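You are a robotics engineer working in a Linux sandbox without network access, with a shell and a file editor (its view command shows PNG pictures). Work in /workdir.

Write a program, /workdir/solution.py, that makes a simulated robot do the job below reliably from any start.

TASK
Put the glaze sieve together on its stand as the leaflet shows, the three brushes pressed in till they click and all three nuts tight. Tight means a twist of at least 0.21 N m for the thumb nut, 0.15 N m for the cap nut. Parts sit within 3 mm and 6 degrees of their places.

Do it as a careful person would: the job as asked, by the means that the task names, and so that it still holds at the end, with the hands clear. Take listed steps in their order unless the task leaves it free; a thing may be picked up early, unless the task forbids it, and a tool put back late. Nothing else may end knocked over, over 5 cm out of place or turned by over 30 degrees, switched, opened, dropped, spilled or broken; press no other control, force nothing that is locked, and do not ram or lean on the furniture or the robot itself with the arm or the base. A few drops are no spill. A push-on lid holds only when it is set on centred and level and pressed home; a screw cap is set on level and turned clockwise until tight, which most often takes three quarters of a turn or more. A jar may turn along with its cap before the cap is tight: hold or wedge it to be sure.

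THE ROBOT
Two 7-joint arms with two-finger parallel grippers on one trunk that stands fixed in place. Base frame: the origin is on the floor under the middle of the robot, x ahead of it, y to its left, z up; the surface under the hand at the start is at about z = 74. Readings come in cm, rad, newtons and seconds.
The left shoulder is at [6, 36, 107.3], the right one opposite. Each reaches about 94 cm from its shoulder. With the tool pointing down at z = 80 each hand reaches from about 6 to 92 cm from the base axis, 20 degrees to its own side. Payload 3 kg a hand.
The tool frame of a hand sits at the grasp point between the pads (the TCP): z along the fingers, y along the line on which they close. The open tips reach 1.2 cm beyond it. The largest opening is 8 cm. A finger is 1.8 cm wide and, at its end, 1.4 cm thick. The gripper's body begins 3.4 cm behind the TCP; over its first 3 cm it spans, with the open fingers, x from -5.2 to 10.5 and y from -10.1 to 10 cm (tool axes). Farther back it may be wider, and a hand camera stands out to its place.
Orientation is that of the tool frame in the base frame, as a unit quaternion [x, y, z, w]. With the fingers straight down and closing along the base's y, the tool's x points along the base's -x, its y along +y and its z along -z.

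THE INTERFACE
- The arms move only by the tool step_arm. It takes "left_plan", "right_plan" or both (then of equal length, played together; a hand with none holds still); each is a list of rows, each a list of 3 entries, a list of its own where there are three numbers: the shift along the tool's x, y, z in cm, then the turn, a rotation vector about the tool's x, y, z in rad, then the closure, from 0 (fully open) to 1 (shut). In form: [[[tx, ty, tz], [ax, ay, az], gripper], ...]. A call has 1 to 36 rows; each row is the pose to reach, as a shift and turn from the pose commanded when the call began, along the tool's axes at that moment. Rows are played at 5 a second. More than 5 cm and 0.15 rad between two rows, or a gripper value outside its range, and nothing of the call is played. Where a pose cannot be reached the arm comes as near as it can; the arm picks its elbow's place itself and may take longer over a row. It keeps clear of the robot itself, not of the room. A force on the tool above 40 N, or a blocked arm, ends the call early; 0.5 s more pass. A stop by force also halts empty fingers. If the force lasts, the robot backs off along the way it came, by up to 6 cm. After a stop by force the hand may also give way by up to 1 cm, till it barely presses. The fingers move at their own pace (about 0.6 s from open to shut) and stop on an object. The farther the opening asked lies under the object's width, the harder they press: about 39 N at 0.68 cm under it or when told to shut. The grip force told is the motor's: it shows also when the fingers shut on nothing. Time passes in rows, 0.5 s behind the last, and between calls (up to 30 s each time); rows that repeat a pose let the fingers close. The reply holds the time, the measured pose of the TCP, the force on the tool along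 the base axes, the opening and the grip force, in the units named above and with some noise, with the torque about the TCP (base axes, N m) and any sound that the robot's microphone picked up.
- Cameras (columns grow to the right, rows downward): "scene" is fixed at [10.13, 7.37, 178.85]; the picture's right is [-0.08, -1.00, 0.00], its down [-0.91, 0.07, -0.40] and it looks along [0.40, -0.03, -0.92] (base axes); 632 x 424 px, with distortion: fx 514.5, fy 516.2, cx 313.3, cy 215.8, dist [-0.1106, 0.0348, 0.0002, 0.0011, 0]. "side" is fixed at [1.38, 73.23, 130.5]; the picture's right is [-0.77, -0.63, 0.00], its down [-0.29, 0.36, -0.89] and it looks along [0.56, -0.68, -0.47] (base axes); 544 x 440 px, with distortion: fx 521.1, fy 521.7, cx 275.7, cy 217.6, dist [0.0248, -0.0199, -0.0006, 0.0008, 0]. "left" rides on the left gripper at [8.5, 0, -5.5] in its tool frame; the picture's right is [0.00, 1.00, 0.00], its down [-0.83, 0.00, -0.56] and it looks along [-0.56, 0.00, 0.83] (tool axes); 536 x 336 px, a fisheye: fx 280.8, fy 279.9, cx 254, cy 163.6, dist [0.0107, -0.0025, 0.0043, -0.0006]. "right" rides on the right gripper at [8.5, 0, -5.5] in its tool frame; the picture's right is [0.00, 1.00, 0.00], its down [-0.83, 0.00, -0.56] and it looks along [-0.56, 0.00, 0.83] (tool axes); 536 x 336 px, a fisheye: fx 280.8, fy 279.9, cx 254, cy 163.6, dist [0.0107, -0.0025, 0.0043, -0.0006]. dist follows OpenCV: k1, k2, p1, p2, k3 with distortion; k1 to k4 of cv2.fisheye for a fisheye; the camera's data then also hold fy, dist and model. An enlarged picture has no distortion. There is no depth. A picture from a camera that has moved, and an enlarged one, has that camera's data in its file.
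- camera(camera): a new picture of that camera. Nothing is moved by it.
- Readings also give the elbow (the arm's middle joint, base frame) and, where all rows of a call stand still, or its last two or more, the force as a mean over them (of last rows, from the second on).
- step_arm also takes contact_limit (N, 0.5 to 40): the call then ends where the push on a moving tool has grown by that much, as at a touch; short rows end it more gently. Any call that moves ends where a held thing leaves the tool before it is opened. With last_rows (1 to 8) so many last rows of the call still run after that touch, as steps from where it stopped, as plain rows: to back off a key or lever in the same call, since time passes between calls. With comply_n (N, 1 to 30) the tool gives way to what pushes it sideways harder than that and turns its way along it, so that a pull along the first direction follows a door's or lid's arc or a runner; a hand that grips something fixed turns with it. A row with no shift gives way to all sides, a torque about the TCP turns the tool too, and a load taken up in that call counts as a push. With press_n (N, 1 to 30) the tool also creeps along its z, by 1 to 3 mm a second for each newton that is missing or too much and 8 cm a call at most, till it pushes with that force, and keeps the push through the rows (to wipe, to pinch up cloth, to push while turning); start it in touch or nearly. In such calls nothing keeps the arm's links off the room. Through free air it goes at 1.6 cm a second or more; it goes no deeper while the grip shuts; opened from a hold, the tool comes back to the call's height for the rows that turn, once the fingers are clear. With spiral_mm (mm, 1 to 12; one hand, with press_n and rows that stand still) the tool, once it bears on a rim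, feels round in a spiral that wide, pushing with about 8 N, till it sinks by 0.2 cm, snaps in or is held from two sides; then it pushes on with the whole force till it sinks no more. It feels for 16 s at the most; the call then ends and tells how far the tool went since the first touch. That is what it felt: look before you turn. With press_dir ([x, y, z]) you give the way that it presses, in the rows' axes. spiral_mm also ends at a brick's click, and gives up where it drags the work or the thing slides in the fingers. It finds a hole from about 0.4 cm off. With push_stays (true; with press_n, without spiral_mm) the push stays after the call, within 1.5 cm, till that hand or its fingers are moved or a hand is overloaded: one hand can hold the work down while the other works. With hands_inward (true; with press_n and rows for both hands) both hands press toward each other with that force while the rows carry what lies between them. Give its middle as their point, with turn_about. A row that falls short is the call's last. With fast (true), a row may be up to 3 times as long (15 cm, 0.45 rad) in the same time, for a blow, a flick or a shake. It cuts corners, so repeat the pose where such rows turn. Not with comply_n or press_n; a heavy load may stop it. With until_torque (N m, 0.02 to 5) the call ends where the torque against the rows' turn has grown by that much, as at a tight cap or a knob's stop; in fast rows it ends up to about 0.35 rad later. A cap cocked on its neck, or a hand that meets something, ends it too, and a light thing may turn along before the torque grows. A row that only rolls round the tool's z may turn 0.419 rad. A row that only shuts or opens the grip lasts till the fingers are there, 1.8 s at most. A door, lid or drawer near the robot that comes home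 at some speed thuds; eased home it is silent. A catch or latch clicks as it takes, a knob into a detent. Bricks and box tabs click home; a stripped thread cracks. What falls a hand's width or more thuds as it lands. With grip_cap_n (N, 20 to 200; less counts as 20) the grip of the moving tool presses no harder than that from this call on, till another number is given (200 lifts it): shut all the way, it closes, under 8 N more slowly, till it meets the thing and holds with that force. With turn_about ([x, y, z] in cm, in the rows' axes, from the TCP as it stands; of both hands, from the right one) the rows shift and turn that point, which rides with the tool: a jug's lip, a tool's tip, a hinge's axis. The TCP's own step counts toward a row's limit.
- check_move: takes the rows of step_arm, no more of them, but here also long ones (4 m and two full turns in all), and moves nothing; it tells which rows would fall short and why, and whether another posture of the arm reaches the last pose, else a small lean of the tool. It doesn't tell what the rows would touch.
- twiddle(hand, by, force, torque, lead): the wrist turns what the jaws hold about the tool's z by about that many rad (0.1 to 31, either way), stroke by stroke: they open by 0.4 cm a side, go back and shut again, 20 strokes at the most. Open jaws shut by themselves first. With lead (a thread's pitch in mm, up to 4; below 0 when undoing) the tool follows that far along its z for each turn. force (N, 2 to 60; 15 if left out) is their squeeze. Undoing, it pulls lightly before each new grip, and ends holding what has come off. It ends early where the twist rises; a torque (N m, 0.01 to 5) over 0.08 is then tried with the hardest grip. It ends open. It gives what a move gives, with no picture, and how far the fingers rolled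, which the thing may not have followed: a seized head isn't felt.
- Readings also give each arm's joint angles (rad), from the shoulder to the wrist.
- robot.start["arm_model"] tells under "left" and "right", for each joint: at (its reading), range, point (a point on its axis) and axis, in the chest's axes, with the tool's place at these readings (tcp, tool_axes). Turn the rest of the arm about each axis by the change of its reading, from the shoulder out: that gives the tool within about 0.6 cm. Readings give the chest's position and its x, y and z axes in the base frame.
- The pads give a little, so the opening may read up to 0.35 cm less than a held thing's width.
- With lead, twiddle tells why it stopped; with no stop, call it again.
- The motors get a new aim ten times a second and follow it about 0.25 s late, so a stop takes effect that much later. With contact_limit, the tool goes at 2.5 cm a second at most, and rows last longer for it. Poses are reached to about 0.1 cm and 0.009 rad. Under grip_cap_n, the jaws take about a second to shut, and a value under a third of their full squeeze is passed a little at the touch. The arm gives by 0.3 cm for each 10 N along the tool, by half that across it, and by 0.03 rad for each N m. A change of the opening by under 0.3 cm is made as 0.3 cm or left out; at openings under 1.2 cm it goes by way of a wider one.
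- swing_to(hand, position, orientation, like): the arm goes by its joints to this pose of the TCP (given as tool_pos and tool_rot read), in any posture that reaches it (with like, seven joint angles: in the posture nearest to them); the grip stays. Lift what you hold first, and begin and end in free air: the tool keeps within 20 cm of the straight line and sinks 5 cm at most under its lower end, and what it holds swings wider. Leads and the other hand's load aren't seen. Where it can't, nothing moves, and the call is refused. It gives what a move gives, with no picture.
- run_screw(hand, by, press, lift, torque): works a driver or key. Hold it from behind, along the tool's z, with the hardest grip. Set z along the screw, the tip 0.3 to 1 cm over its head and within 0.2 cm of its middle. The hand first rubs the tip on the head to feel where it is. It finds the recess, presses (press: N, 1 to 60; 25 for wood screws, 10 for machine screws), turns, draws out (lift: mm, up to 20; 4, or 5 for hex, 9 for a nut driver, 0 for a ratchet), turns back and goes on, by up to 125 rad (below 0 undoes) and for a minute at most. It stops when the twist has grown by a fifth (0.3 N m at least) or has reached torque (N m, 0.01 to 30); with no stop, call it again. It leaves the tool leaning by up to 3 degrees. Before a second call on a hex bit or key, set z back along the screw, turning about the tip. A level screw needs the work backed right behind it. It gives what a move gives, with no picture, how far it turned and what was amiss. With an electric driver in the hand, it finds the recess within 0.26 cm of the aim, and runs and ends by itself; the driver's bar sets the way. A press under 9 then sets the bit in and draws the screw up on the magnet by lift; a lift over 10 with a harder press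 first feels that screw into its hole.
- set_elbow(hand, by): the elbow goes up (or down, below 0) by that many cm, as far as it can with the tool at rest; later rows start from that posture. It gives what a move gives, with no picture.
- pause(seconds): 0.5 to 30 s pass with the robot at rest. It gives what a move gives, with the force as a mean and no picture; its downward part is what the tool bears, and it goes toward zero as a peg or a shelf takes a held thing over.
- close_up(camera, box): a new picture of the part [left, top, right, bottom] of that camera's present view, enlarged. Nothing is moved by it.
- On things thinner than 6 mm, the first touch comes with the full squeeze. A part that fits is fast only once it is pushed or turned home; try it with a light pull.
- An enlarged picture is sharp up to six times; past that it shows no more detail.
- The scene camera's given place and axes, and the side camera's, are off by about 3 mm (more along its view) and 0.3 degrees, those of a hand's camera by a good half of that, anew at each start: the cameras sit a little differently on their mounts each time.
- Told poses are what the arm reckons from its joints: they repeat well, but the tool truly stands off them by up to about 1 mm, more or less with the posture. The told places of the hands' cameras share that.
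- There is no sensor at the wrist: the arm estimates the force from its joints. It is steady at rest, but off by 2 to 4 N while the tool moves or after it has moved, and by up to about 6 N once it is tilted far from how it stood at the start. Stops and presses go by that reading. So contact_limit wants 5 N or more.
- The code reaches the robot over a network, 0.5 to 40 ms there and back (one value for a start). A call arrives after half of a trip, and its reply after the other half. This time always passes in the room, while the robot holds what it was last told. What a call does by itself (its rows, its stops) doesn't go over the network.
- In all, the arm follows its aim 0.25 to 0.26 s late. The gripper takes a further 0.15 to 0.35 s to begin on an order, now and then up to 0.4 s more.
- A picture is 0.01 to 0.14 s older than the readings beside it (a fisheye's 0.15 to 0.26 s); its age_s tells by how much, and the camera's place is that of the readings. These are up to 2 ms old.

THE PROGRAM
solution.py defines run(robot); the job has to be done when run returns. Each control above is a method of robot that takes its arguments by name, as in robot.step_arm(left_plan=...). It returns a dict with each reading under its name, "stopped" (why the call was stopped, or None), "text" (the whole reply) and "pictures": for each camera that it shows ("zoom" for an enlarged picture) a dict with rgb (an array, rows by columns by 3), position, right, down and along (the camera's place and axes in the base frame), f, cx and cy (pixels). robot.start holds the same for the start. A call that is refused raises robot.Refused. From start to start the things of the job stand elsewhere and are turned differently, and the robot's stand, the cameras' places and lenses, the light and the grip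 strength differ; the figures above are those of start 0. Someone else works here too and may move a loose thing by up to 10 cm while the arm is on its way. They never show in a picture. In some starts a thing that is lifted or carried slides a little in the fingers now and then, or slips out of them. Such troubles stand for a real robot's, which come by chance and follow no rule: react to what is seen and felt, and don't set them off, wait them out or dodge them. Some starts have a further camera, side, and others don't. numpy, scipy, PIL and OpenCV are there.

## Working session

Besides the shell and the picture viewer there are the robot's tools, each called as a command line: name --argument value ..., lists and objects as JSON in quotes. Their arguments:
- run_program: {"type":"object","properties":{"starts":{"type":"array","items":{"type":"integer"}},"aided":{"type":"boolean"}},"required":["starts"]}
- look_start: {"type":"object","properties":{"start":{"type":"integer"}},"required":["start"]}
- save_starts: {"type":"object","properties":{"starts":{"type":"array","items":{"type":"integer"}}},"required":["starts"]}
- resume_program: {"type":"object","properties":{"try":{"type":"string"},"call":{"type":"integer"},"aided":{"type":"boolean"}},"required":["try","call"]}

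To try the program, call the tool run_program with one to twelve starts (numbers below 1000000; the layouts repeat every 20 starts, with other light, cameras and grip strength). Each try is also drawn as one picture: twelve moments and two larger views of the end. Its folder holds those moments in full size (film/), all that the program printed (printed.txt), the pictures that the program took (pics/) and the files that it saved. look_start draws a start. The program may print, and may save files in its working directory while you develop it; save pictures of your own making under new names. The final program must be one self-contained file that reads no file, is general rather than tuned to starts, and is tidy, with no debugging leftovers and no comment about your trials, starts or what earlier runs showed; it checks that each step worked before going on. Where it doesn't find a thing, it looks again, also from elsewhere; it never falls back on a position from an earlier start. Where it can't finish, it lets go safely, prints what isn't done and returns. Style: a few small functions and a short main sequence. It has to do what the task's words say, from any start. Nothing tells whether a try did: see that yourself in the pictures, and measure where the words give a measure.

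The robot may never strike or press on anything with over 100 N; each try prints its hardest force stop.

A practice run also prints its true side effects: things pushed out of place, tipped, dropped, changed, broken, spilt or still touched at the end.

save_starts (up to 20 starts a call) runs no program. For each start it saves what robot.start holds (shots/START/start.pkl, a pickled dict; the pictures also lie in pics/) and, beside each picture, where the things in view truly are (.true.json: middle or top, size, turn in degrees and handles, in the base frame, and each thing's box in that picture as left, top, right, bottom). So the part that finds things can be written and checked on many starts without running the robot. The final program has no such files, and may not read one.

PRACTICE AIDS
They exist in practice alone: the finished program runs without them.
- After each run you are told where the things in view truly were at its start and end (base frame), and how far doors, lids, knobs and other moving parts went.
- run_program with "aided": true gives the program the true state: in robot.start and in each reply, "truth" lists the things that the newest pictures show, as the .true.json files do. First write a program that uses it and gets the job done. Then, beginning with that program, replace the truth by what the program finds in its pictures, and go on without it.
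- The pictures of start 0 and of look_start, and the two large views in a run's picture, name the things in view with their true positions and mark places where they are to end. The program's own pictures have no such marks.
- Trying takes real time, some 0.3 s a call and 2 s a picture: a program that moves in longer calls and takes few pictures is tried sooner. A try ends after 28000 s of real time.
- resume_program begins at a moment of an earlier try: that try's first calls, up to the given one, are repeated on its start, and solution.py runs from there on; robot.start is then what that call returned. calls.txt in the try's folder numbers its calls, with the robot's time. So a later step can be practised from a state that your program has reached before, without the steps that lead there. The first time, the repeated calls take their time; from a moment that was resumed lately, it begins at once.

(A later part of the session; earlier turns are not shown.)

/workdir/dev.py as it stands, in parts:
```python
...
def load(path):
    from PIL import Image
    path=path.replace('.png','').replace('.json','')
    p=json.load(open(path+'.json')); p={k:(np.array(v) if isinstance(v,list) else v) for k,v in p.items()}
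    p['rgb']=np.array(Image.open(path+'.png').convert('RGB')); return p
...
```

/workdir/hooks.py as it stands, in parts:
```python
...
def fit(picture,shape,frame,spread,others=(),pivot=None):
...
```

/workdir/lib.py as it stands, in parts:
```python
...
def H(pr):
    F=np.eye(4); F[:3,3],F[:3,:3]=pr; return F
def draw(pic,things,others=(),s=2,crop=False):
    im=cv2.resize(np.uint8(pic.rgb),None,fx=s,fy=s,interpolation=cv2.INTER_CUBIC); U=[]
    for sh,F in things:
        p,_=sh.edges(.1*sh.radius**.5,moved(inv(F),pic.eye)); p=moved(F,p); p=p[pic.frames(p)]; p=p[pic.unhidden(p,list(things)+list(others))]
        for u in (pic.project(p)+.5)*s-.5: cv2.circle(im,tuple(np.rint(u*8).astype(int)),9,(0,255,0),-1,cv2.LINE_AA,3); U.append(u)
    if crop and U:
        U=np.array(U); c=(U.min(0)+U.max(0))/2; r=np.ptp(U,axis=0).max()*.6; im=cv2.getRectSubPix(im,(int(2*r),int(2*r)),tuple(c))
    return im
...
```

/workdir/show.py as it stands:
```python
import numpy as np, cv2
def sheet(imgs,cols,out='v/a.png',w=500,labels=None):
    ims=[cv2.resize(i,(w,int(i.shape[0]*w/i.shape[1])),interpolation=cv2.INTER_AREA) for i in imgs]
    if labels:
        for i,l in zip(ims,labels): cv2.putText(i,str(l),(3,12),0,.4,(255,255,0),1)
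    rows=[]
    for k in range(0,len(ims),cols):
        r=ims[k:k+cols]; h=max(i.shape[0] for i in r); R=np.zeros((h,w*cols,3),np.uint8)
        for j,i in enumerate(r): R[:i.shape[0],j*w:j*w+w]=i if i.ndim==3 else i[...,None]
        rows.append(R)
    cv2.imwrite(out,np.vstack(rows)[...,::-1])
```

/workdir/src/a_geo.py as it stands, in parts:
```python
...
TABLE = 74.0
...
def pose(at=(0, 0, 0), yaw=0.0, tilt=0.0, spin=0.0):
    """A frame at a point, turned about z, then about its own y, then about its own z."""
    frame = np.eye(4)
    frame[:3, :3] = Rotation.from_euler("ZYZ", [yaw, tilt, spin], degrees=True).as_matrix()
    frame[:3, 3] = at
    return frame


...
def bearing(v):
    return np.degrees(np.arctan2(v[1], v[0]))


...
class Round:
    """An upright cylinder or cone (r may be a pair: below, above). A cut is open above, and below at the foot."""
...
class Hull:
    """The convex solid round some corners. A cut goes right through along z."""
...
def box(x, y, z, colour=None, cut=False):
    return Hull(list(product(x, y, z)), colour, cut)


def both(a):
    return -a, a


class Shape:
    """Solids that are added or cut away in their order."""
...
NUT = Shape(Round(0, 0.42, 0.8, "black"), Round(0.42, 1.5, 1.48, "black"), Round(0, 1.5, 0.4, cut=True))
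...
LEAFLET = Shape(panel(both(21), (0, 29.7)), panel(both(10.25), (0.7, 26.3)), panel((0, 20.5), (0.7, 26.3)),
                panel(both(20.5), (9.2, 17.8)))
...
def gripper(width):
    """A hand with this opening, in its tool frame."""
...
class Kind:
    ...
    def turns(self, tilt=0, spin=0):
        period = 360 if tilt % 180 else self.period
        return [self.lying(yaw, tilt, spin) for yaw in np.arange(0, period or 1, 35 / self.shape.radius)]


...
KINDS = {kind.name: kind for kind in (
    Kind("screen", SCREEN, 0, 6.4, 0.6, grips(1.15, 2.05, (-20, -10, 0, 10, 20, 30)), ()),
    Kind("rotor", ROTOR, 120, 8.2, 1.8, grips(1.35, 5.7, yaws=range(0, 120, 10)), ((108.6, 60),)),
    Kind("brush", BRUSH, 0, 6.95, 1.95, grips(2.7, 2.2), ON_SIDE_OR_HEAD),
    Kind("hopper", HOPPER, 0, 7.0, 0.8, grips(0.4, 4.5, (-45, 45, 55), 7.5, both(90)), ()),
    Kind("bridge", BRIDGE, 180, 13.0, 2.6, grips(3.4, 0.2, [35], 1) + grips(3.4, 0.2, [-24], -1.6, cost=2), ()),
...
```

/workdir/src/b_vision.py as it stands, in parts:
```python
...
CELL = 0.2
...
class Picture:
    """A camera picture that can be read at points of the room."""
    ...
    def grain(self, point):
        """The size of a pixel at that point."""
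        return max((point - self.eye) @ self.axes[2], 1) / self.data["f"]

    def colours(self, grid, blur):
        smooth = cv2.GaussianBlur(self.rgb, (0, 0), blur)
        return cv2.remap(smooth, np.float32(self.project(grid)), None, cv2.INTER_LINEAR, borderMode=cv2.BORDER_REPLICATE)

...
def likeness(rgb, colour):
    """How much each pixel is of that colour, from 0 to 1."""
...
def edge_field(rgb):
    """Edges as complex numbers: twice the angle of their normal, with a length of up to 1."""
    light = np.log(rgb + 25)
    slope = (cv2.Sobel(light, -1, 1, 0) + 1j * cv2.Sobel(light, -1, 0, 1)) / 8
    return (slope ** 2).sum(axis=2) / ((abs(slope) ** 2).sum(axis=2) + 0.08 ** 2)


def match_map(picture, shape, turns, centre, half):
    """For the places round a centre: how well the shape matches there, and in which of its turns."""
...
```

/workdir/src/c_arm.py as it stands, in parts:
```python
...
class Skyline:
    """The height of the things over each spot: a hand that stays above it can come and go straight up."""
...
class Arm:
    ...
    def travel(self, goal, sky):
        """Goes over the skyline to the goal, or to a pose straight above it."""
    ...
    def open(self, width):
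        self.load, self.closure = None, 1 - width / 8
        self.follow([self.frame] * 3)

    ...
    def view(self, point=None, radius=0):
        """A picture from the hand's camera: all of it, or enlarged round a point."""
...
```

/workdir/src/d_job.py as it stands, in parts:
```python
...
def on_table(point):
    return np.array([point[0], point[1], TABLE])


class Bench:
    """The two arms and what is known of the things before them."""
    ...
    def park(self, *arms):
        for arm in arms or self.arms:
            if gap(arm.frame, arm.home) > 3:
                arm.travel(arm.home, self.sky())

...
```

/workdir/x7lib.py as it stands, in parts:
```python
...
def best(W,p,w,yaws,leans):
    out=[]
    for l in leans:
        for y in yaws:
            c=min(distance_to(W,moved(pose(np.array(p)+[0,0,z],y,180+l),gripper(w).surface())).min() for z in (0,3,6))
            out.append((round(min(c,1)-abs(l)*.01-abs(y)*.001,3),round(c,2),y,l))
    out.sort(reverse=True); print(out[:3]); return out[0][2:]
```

```bash
cd /workdir && cat lib.py | head -40; cat > t7.py <<'EOF'
import pickle,glob,numpy as np
from numpy.linalg import norm
from scipy.spatial.transform import Rotation as R
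np.set_printoptions(precision=1,suppress=True,linewidth=200)
M=pickle.load(open(sorted(glob.glob('/workdir/shots/*/start.pkl'))[0],'rb'))['arm_model']
def loadall(p):
    out=[]
    with open(p,'rb') as f:
        while True:
            try: out.append(pickle.load(f))
            except EOFError: return out
def fk(side,q):
    m=M[side]; T=np.eye(4); out=[]
    for p,a,at,qq in zip(m['point'],m['axis'],m['at'],q):
        out.append((T[:3,:3]@p+T[:3,3]+(0,0,107.3),T[:3,:3]@a))
        S=np.eye(4); S[:3,:3]=R.from_rotvec(np.array(a)*(qq-at)).as_matrix(); S[:3,3]=p-S[:3,:3]@p; T=T@S
    return out,T[:3,:3]@m['tcp']+T[:3,3]+(0,0,107.3)
u=lambda v:v/norm(v)
if __name__=='__main__':
  last=None
  for p in glob.glob('runs/023*/joints.pkl'):
    for h,pos,rot,q,el in loadall(p):
        if pos[2]>92 or (last is not None and norm(np.subtract(pos,last)[:2])<3): continue
        last=pos
        J,tcp=fk(h,q); z=R.from_quat(rot).as_matrix()[:,2]; sh=J[0][0]
        top=np.array(pos)-20.7*z; d=top-sh; az=np.degrees(np.arctan2(d[1],d[0]))
        f=J[4][1]
        print(h[0],np.array(pos),'z',z,'r %.0f'%norm(d[:2]),'slope %.0f'%np.degrees(np.arcsin(f[2])),'head %.0f'%(np.degrees(np.arctan2(-f[1],-f[0]))-az),'j6 %.0f'%(np.degrees(np.arctan2(J[5][1][1],J[5][1][0]))-az-90),J[5][0]-top)
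EOF
python3 t7.py
```

```text
import pickle,glob,time,sys
from show import sheet
from dev import load
for f in ('a_geo','b_vision'): exec(open(f'/workdir/src/{f}.py').read())
np.set_printoptions(precision=2,suppress=True,linewidth=160)
K=[0,1,3,4,5,6,8,9,13,15,18]
def data(k): return pickle.load(open(f'/workdir/data/{k}.pkl','rb'))
SH={'mesh screen':SCREEN,'brush rotor':ROTOR,'sieve hopper':HOPPER,'sieve bridge':BRIDGE,'brass bush':BUSH,'sieve crank':CRANK,'sieve brush':BRUSH,'thumb nut':NUT,'cap nut':CAP}
def tpose(t):
    F=pose(t['centre'][:2]+[t['foot_top_z'][0]],t['yaw'])
    if t['name']=='brush rotor': F=F@pose((0,-.82,0),90)
    if t['name']=='sieve crank': F=F@pose((-2.55,0,0))
    return F
def H(pr):
    F=np.eye(4); F[:3,3],F[:3,:3]=pr; return F
def draw(pic,things,others=(),s=2,crop=False):
    im=cv2.resize(np.uint8(pic.rgb),None,fx=s,fy=s,interpolation=cv2.INTER_CUBIC); U=[]
    for sh,F in things:
        p,_=sh.edges(.1*sh.radius**.5,moved(inv(F),pic.eye)); p=moved(F,p); p=p[pic.frames(p)]; p=p[pic.unhidden(p,list(things)+list(others))]
        for u in (pic.project(p)+.5)*s-.5: cv2.circle(im,tuple(np.rint(u*8).astype(int)),9,(0,255,0),-1,cv2.LINE_AA,3); U.append(u)
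    if crop and U:
        U=np.array(U); c=(U.min(0)+U.max(0))/2; r=np.ptp(U,axis=0).max()*.6; im=cv2.getRectSubPix(im,(int(2*r),int(2*r)),tuple(c))
    return im
def calib(k):
    D=data(k); C={}
    for h in ('left','right'):
        e=D[h][1]; F=H(e['pose']); p=Picture(e['zoom']); G,s=fit(p,pads(e['w']),F,(.2,.2,.2,.15,.15,.15),pivot=pose(p.eye)); C[h]=inv(G)@F
    return C
def handpose(d):
    r,dn,al=(np.array(d[k]) for k in ('right','down','along')); a=np.arctan2(.562,.827)
    x=-np.cos(a)*dn-np.sin(a)*al; z=-np.sin(a)*dn+np.cos(a)*al; R=np.c_[x,r,z]; return H((d['position']-R@[8.5,0,-5.5],R))
l [40.  26.7 81.7] z [-0.  0. -1.] r 35 slope 78 head 1 j6 1 [-8.5  2.2  0.1]
l [57.7  2.7 91.9] z [ 0. -0. -1.] r 61 slope 45 head 1 j6 1 [-7.5  4.6 -0.1]
l [ 42.3 -16.2  87.9] z [ 0.  0. -1.] r 64 slope 47 head -5 j6 -5 [-4.3  7.6 -0.1]
l [57.4  2.6 91.7] z [-0.  0. -1.] r 61 slope 44 head 1 j6 1 [-7.4  4.7  0.1]
r [ 75.4 -15.2  81.7] z [ 0.1 -0.1 -1. ] r 70 slope -45 head -177 j6 12 [-7.5 -4.6 -0.7]
r [55.7  5.4 88. ] z [ 0.1 -0.2 -1. ] r 65 slope -44 head -179 j6 10 [-5.3 -7.   0.5]
r [ 79.8 -22.4  81.7] z [ 0.1  0.1 -1. ] r 72 slope -42 head -180 j6 -7 [-8.7 -0.2 -1.1]
r [47.9 10.7 88.1] z [-0.   0.2 -1. ] r 60 slope -51 head -173 j6 -3 [-6.5 -5.8 -1. ]
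r [42.6 15.9 79.6] z [-0.   0.2 -1. ] r 61 slope -58 head -168 j6 -1 [-5.6 -6.7 -1. ]
l [55.9 -0.3 88. ] z [ 0.   0.2 -1. ] r 63 slope 46 head 2 j6 -7 [-6.2  6.1  0.9]
r [ 81.2 -28.6  81.9] z [ 0.3 -0.1 -0.9] r 69 slope -47 head -180 j6 17 [-7.5 -4.  -2. ]
r [60.7  2.6 88.1] z [-0.3 -0.  -0.9] r 73 slope -32 head -186 j6 -10 [-7.6 -3.4  2.7]
r [42.6 16.  79.1] z [-0.3  0.  -0.9] r 67 slope -49 head -182 j6 -15 [-6.8 -5.2  2.3]
l [60.8  2.6 87.9] z [-0.2  0.  -1. ] r 67 slope 41 head 4 j6 7 [-8.   3.4  1.4]
l [54.6 30.  85.8] z [-0.5  0.6 -0.6] r 62 slope 49 head 7 j6 -18 [-5.8  1.   6.5]
l [50.7  6.1 89.2] z [ 0.4  0.7 -0.6] r 58 slope 52 head 2 j6 -44 [-2.7  6.   5.9]
r [ 70.  -25.8  79.6] z [-0.   0.4 -0.9] r 64 slope -53 head -178 j6 -29 [-8.   3.4  1.6]
r [57.6  0.9 91.9] z [-0.   0.4 -0.9] r 59 slope -48 head -174 j6 -27 [-8.8 -0.2 -0. ]
r [ 58.4 -13.1  79.1] z [ 0.1  0.3 -0.9] r 53 slope -66 head -167 j6 -41 [-8.1  3.4  0.2]
r [57.5  2.4 89.8] z [ 0.   0.3 -0.9] r 60 slope -50 head -175 j6 -19 [-8.6 -1.6 -1. ]
l [71.6  2.7 85.4] z [-0.  0. -1.] r 74 slope 36 head 1 j6 1 [-7.9  3.9  0. ]
l [57.  12.4 91.9] z [ 0. -0. -1.] r 56 slope 48 head 9 j6 9 [-8.5  2.3 -0.2]
l [48.9 31.4 81.7] z [-0. -0. -1.] r 43 slope 72 head 7 j6 7 [-8.7 -0.1  0.1]
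l [57.2 -2.5 91.8] z [ 0. -0. -1.] r 64 slope 42 head 2 j6 2 [-7.1  5.1 -0. ]
r [ 40.2 -20.5  87.8] z [-0. -0. -1.] r 38 slope -64 head -179 j6 1 [-7.9 -3.8  0. ]
r [57.4 -2.3 91.5] z [-0. -0. -1.] r 62 slope -45 head -183 j6 -3 [-7.7 -4.4 -0. ]
r [72.3 -1.8 81.7] z [ 0.2 -0.  -1. ] r 72 slope -43 head -177 j6 10 [-6.7 -5.6 -1. ]
r [69.8 -5.5 82.2] z [ 0.1 -0.1 -1. ] r 69 slope -47 head -180 j6 8 [-7.1 -5.2 -0.8]
r [72.4 -1.8 81.6] z [ 0.2 -0.  -1. ] r 72 slope -43 head -178 j6 9 [-6.8 -5.5 -1.1]
r [69.8 -5.5 82.1] z [ 0.2 -0.1 -1. ] r 68 slope -47 head -180 j6 9 [-6.9 -5.3 -0.7]
r [72.3 -1.7 81.7] z [ 0.2 -0.  -1. ] r 72 slope -43 head -179 j6 8 [-6.9 -5.4 -1.1]
r [69.8 -5.6 82.1] z [ 0.1 -0.1 -1. ] r 69 slope -47 head -181 j6 7 [-7.1 -5.1 -0.7]
r [72.4 -1.8 81.6] z [ 0.2 -0.  -1. ] r 72 slope -43 head -179 j6 8 [-6.9 -5.4 -1.1]
```

```bash
cd /workdir && ls runs/023_start10/film | head -20; python3 - <<'EOF'
import cv2
from show import sheet
ims=[cv2.imread(p)[...,::-1] for p in ('start0/pics/000_scene.png','start0/pics/000_side.png')]
sheet(ims,2,'v/a.png',700)
EOF
```

```text
00_0s.png
01_15s.png
02_39s.png
03_67s.png
04_94s.png
05_121s.png
06_163s.png
07_197s.png
08_238s.png
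09_290s.png
10_351s.png
11_398s.png
```

View /workdir/v/a.png

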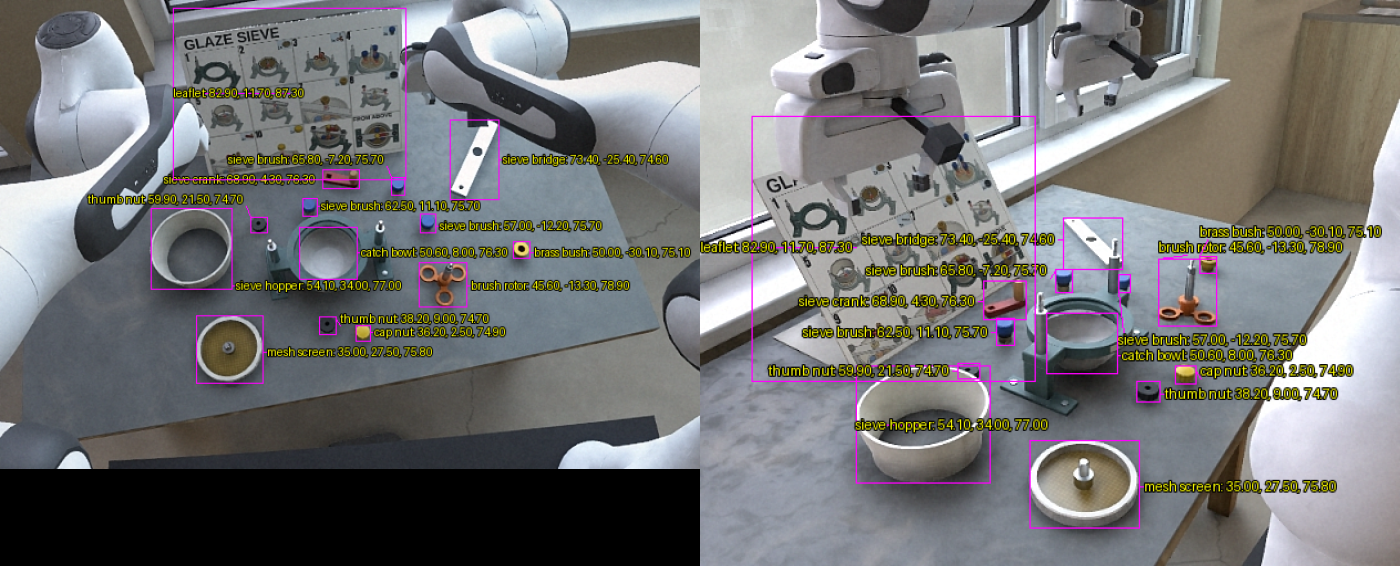

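```bash
cd /workdir && cat > t8.py <<'EOF'
from lib import *
WR=Shape(Round(-5.8,5,5.6),Round(5,13,5.4),Hull([(x,y,z) for x,lo,hi in ((0,4,13),(22,-5.5,7)) for y in both(5.4) for z in (lo,hi)]))
ims=[]
for f in sorted(glob.glob('shots/*/start.pkl'))[:12]:
    d=pickle.load(open(f,'rb'))
    if 'side' not in d['pictures']: continue
    th=[]
    for side,sg in (('left',1),('right',-1)):
        m=d['arm_model'][side]; c=np.array(m['point'][5])+(0,0,107.3); x=np.array(m['axis'][4]); x*=np.sign(x[2]); z=np.array(m['axis'][5]); z*=-sg*np.sign(z[1])
        th.append((WR,H((c,np.c_[x,np.cross(z,x),z]))))
    for cam in ('scene','side'): ims.append(draw(Picture(d['pictures'][cam]),th))
sheet(ims[:4],2,'v/a.png',700)
EOF
python3 t8.py
```

```text
(no output)
```

View /workdir/v/a.png

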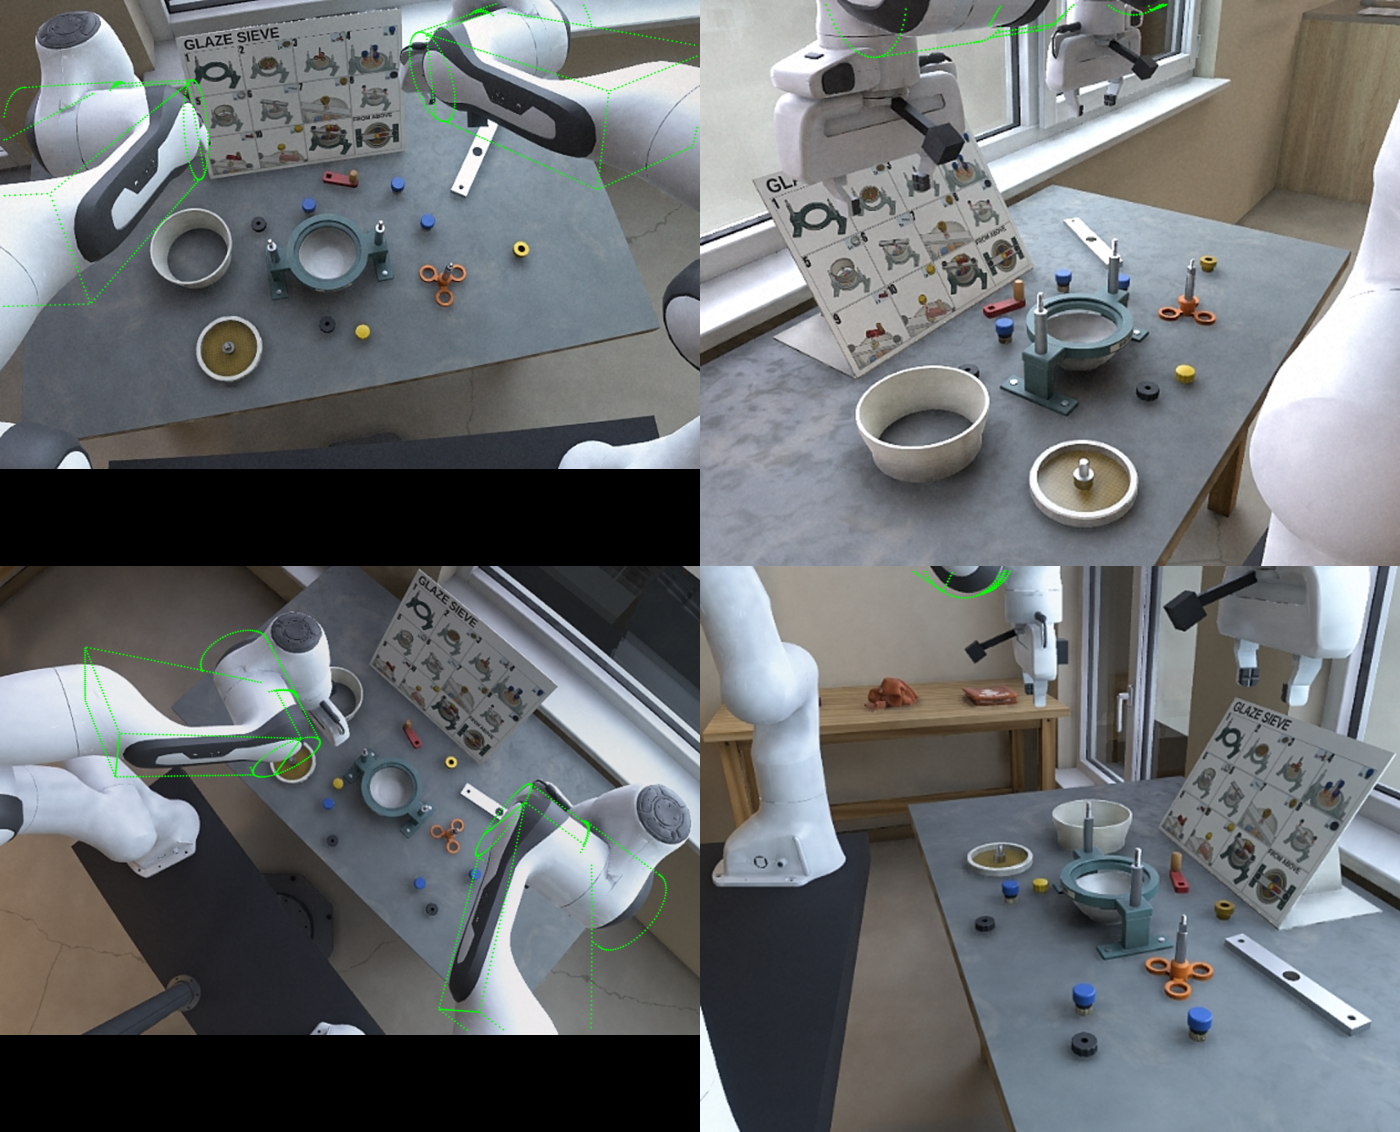

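```bash
cd /workdir && cat >> lib.py <<'EOF'
def loadall(p):
    out=[]
    with open(p,'rb') as f:
        while True:
            try: out.append(pickle.load(f))
            except EOFError: return out
def runfits(run,k): return [dict(e,dir=f'/workdir/runs/{run}_start{k}') for e in loadall(f'/workdir/runs/{run}_start{k}/fits.pkl')]
def picof(e):
    p=Picture(dict(e['data'],rgb=cv2.imread(e['dir']+'/p%03d.jpg'%e['n'])[...,::-1])); p.eye,p.axes=e['eye'],e['axes']; return p
def othersof(e): return [(globals()[a] if isinstance(a,str) else gripper(round(a,1)),b) for a,b in e['others']]
EOF
cat > vf.py <<'EOF'
# vf.py RUN START n n n ... : overlay best fit of each picture -> v/a.png  (n+'r' = raw)
from lib import *
E=runfits(sys.argv[1],sys.argv[2]); ims=[]; lab=[]
for a in sys.argv[3:]:
    es=[e for e in E if e['n']==int(a.rstrip('r'))]; best={}
    for e in es:
        if e['shape'] not in best or e['share']>best[e['shape']]['share']: best[e['shape']]=e
    ims.append(draw(picof(es[0]),[] if a[-1]=='r' else [(globals()[e['shape']],e['out']) for e in best.values() if e['shape']!='pads'],s=1)); lab.append(a+' '+' '.join('%s %.2f'%(e['shape'],e['share']) for e in best.values()))
n=len(ims); sheet(ims,min(n,4),'v/a.png',min(560,1280//min(n,4)),lab)
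EOF
grep "thumb nut r" runs/023_start2/log.txt | cut -c1-100 | head -50
```

```text
  67   39 recognise p027 thumb nut r3 0.44 [ 61.99 -20.13  74.  ] y0.0 t0.0
  67   39 recognise p028 thumb nut r3 0.71 [72.85  0.84 74.  ] y0.0 t0.0
  68   39 recognise p029 thumb nut r3 0.34 [55.98 -4.46 75.48] y-97.5 t90.0
  69   39 recognise p030 thumb nut r3 0.31 [ 78.22 -21.95  74.  ] y0.0 t0.0
  69   39 recognise p031 thumb nut r3 0.61 [58.75 12.8  75.5 ] y0.0 t180.0
 319  381 recognise p072 thumb nut r3 0.45 [ 61.73 -19.99  74.  ] y0.0 t0.0
 320  381 recognise p073 thumb nut r3 0.72 [72.85  0.84 74.  ] y0.0 t0.0
 320  381 recognise p074 thumb nut r3 0.36 [56.38 -7.19 74.  ] y0.0 t0.0
 321  381 recognise p075 thumb nut r3 0.61 [58.68 12.81 75.5 ] y0.0 t180.0
 321  381 recognise p076 thumb nut r3 0.38 [56.51 -7.3  74.  ] y0.0 t0.0
 478  604 recognise p099 thumb nut r2 0.72 [73.06  0.94 74.  ] y0.0 t0.0
 679  847 recognise p107 thumb nut r3 0.46 [ 61.71 -19.99  74.  ] y0.0 t0.0
 680  847 recognise p000 thumb nut r3 0.00 [63.88 14.1  74.  ]
 680  847 recognise p108 thumb nut r3 0.40 [53.48 -8.05 74.  ] y0.0 t0.0
 681  847 recognise p109 thumb nut r3 0.37 [45.16  5.16 74.  ] y0.0 t0.0
 693  861 recognise p000 thumb nut r3 0.00 [ 83.98 -11.6   74.  ]
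 695  862 recognise p115 thumb nut r3 0.40 [82.59 -5.26 75.48] y42.0 t90.0
 696  863 recognise p116 thumb nut r3 0.38 [78.43  7.62 75.48] y77.9 t90.0
 697  864 recognise p117 thumb nut r3 0.17 [84.58 28.4  75.48] y-70.7 t90.0
 706  882 recognise p000 thumb nut r3 0.00 [83.38 -5.4  74.  ]
 707  883 recognise p118 thumb nut r3 0.24 [80.99  6.16 74.  ] y0.0 t0.0
 708  884 recognise p000 thumb nut r3 0.00 [ 87.18 -16.8   74.  ]
 709  885 recognise p119 thumb nut r3 0.30 [80.24 16.4  75.5 ] y0.0 t180.0
 714  892 recognise p120 thumb nut r3 0.50 [55.78 11.85 75.48] y144.5 t90.0
 715  893 recognise p121 thumb nut r3 0.34 [57.26 -7.62 75.48] y106.0 t90.0
 716  894 recognise p122 thumb nut r3 0.30 [52.17  1.72 74.  ] y0.0 t0.0
 725  910 recognise p123 thumb nut r3 0.47 [56.2  -6.1  75.48] y-150.4 t90.0
 726  911 recognise p124 thumb nut r3 0.26 [57.   10.67 74.  ] y0.0 t0.0
 727  912 recognise p125 thumb nut r3 0.31 [54.83 10.97 75.48] y-118.5 t90.0
 729  914 recognise p126 thumb nut r3 0.15 [51.82 -2.72 74.  ] y0.0 t0.0
 733  921 recognise p127 thumb nut r3 0.31 [79.88 24.95 75.48] y-96.7 t90.0
```

```bash
cd /workdir && python3 vf.py 023 2 27r 27 31 1r
```

```text
(no output)
```

View /workdir/v/a.png

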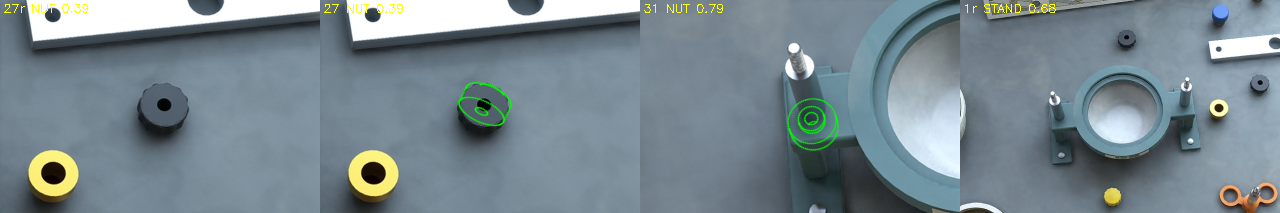

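```bash
cd /workdir && cat > t9.py <<'EOF'
from lib import *
E=runfits('023',2); e=[e for e in E if e['n']==27][0]; p=picof(e); k=KINDS['thumb nut']
t=[t for t in e['truth'] if t['name']=='thumb nut']; print([x['centre'] for x in t])
c=np.array([62.7,-20.5,74.])
print(fit(p,NUT,pose(c),(.15,.15,0,0,0,0)))
s,_=match_map(p,NUT,k.turns(),c,7); print((s*100).astype(int))
span=np.arange(-20,21)*CELL; grid=np.dstack([*np.meshgrid(span+c[0],span+c[1]),np.full((41,41),74.75)])
rgb=p.colours(grid,np.clip(.6*CELL/p.grain(c),.4,8)); print(p.grain(c))
sheet([np.uint8(rgb),np.uint8(np.dstack([abs(edge_field(rgb))]*3)*255),np.uint8(np.dstack([likeness(rgb,'black')]*3)*255)],3,'v/a.png',300)
EOF
python3 t9.py
```

```text
[[72.9, 1.0, 74.7], [62.9, -20.4, 74.7]]
(array([[  1.  ,   0.  ,   0.  ,  62.68],
       [  0.  ,   1.  ,   0.  , -20.48],
       [  0.  ,   0.  ,   1.  ,  74.  ],
       [  0.  ,   0.  ,   0.  ,   1.  ]]), np.float64(0.7646635069906121))
[[-15 -17 -18 -20 -19 -19 -12 -10 -10  -7  -8  -7  -6  -6  -2]
 [-21 -21 -20 -15 -11  -6  -1   1   1   0  -3  -7  -7  -5  -4]
 [-18 -19 -11  -6   0   6   7   8   7   5   2   0  -5  -3  -2]
 [-15  -9  -4   4   6  11  11   6   5   7  10   5   0  -4  -2]
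 [-12   0   7  11  13  11  10   8   6  14  13  10   4   0  -2]
 [  0   9  21  23  18  24  22  24  19  18  25  21  13   5   0]
 [ 13  26  32  36  31  44  48  44  35  30  27  24  16   6  -2]
 [ 23  44  50  44  37  43  57  59  46  28  20  14   8   1  -3]
 [ 36  51  56  54  48  45  48  51  44  25  10   7   8   4  -3]
 [ 38  53  62  62  49  30  35  38  24  12   9   8   8   3  -4]
 [ 34  46  53  56  48  31  22  18  12   9  12   9   2  -3  -6]
 [ 31  36  47  46  33  26  17  11   9  10   8   4  -4 -12 -11]
 [ 29  25  26  25  15  13   9   3   5   2   1  -2 -12 -19 -11]
 [ 20  17   8   2  -4  -7  -7  -5  -7 -10 -10 -13 -19 -10  -5]
 [  6   7   4  -6 -18 -18 -14 -15 -17 -23 -21 -15  -8  -2   0]]
0.0314132560766621
```

View /workdir/v/a.png

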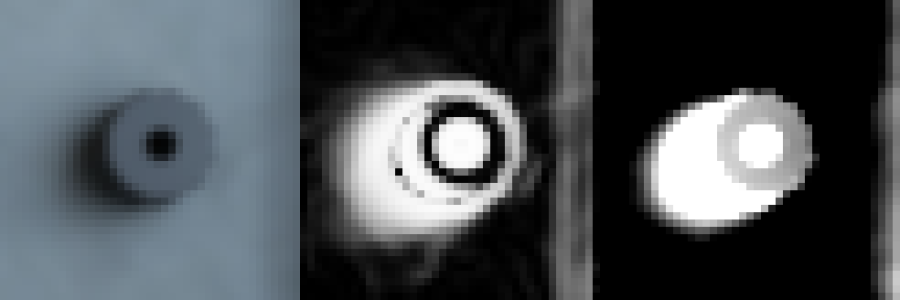

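```bash
cd /workdir && cat > collect.py <<'EOF'

import pickle
def run(robot):
    b=Bench(robot); b.park(); D={}
    r=robot.camera(camera='scene'); D['scene']=r['pictures']['scene']; T=D['truth']=r['truth']; P=Picture(D['scene']); D['all']=robot.start['truth']
    D['tiles']=[]
    for x in (34,56,78):
        for y in (-44,-22,0,22,44):
            with suppress(Trouble): D['tiles'].append(robot.close_up(camera='scene',box=P.box(np.array([x,y,75.]),17))['pictures']['zoom'])
    D['hand']=[]
    c=[t for t in T if t['name']=='catch bowl'][0]['centre']
    sky=Skyline([(LEAFLET,pose((c[0]+18,c[1],TABLE)))])
    for x,y in ((12,8),(-14,8),(0,-25)):
        arm,spot=b.arms[y<0],on_table(c)+(x,y,0)
        if y<0: b.arms[0].travel(b.arms[0].home,sky)
        arm.travel(pose(spot+(0,0,30),bearing(spot-arm.shoulder),150)@pose((-5,0,0)),sky)
        D['hand'].append((arm.view().data,arm.view(spot,20).data,arm.frame,spot))
    pickle.dump(D,open('d.pkl','wb'))
EOF
cat src/a_geo.py src/b_vision.py src/c_arm.py src/d_job.py collect.py > solution.py
```

```text
(no output)
```

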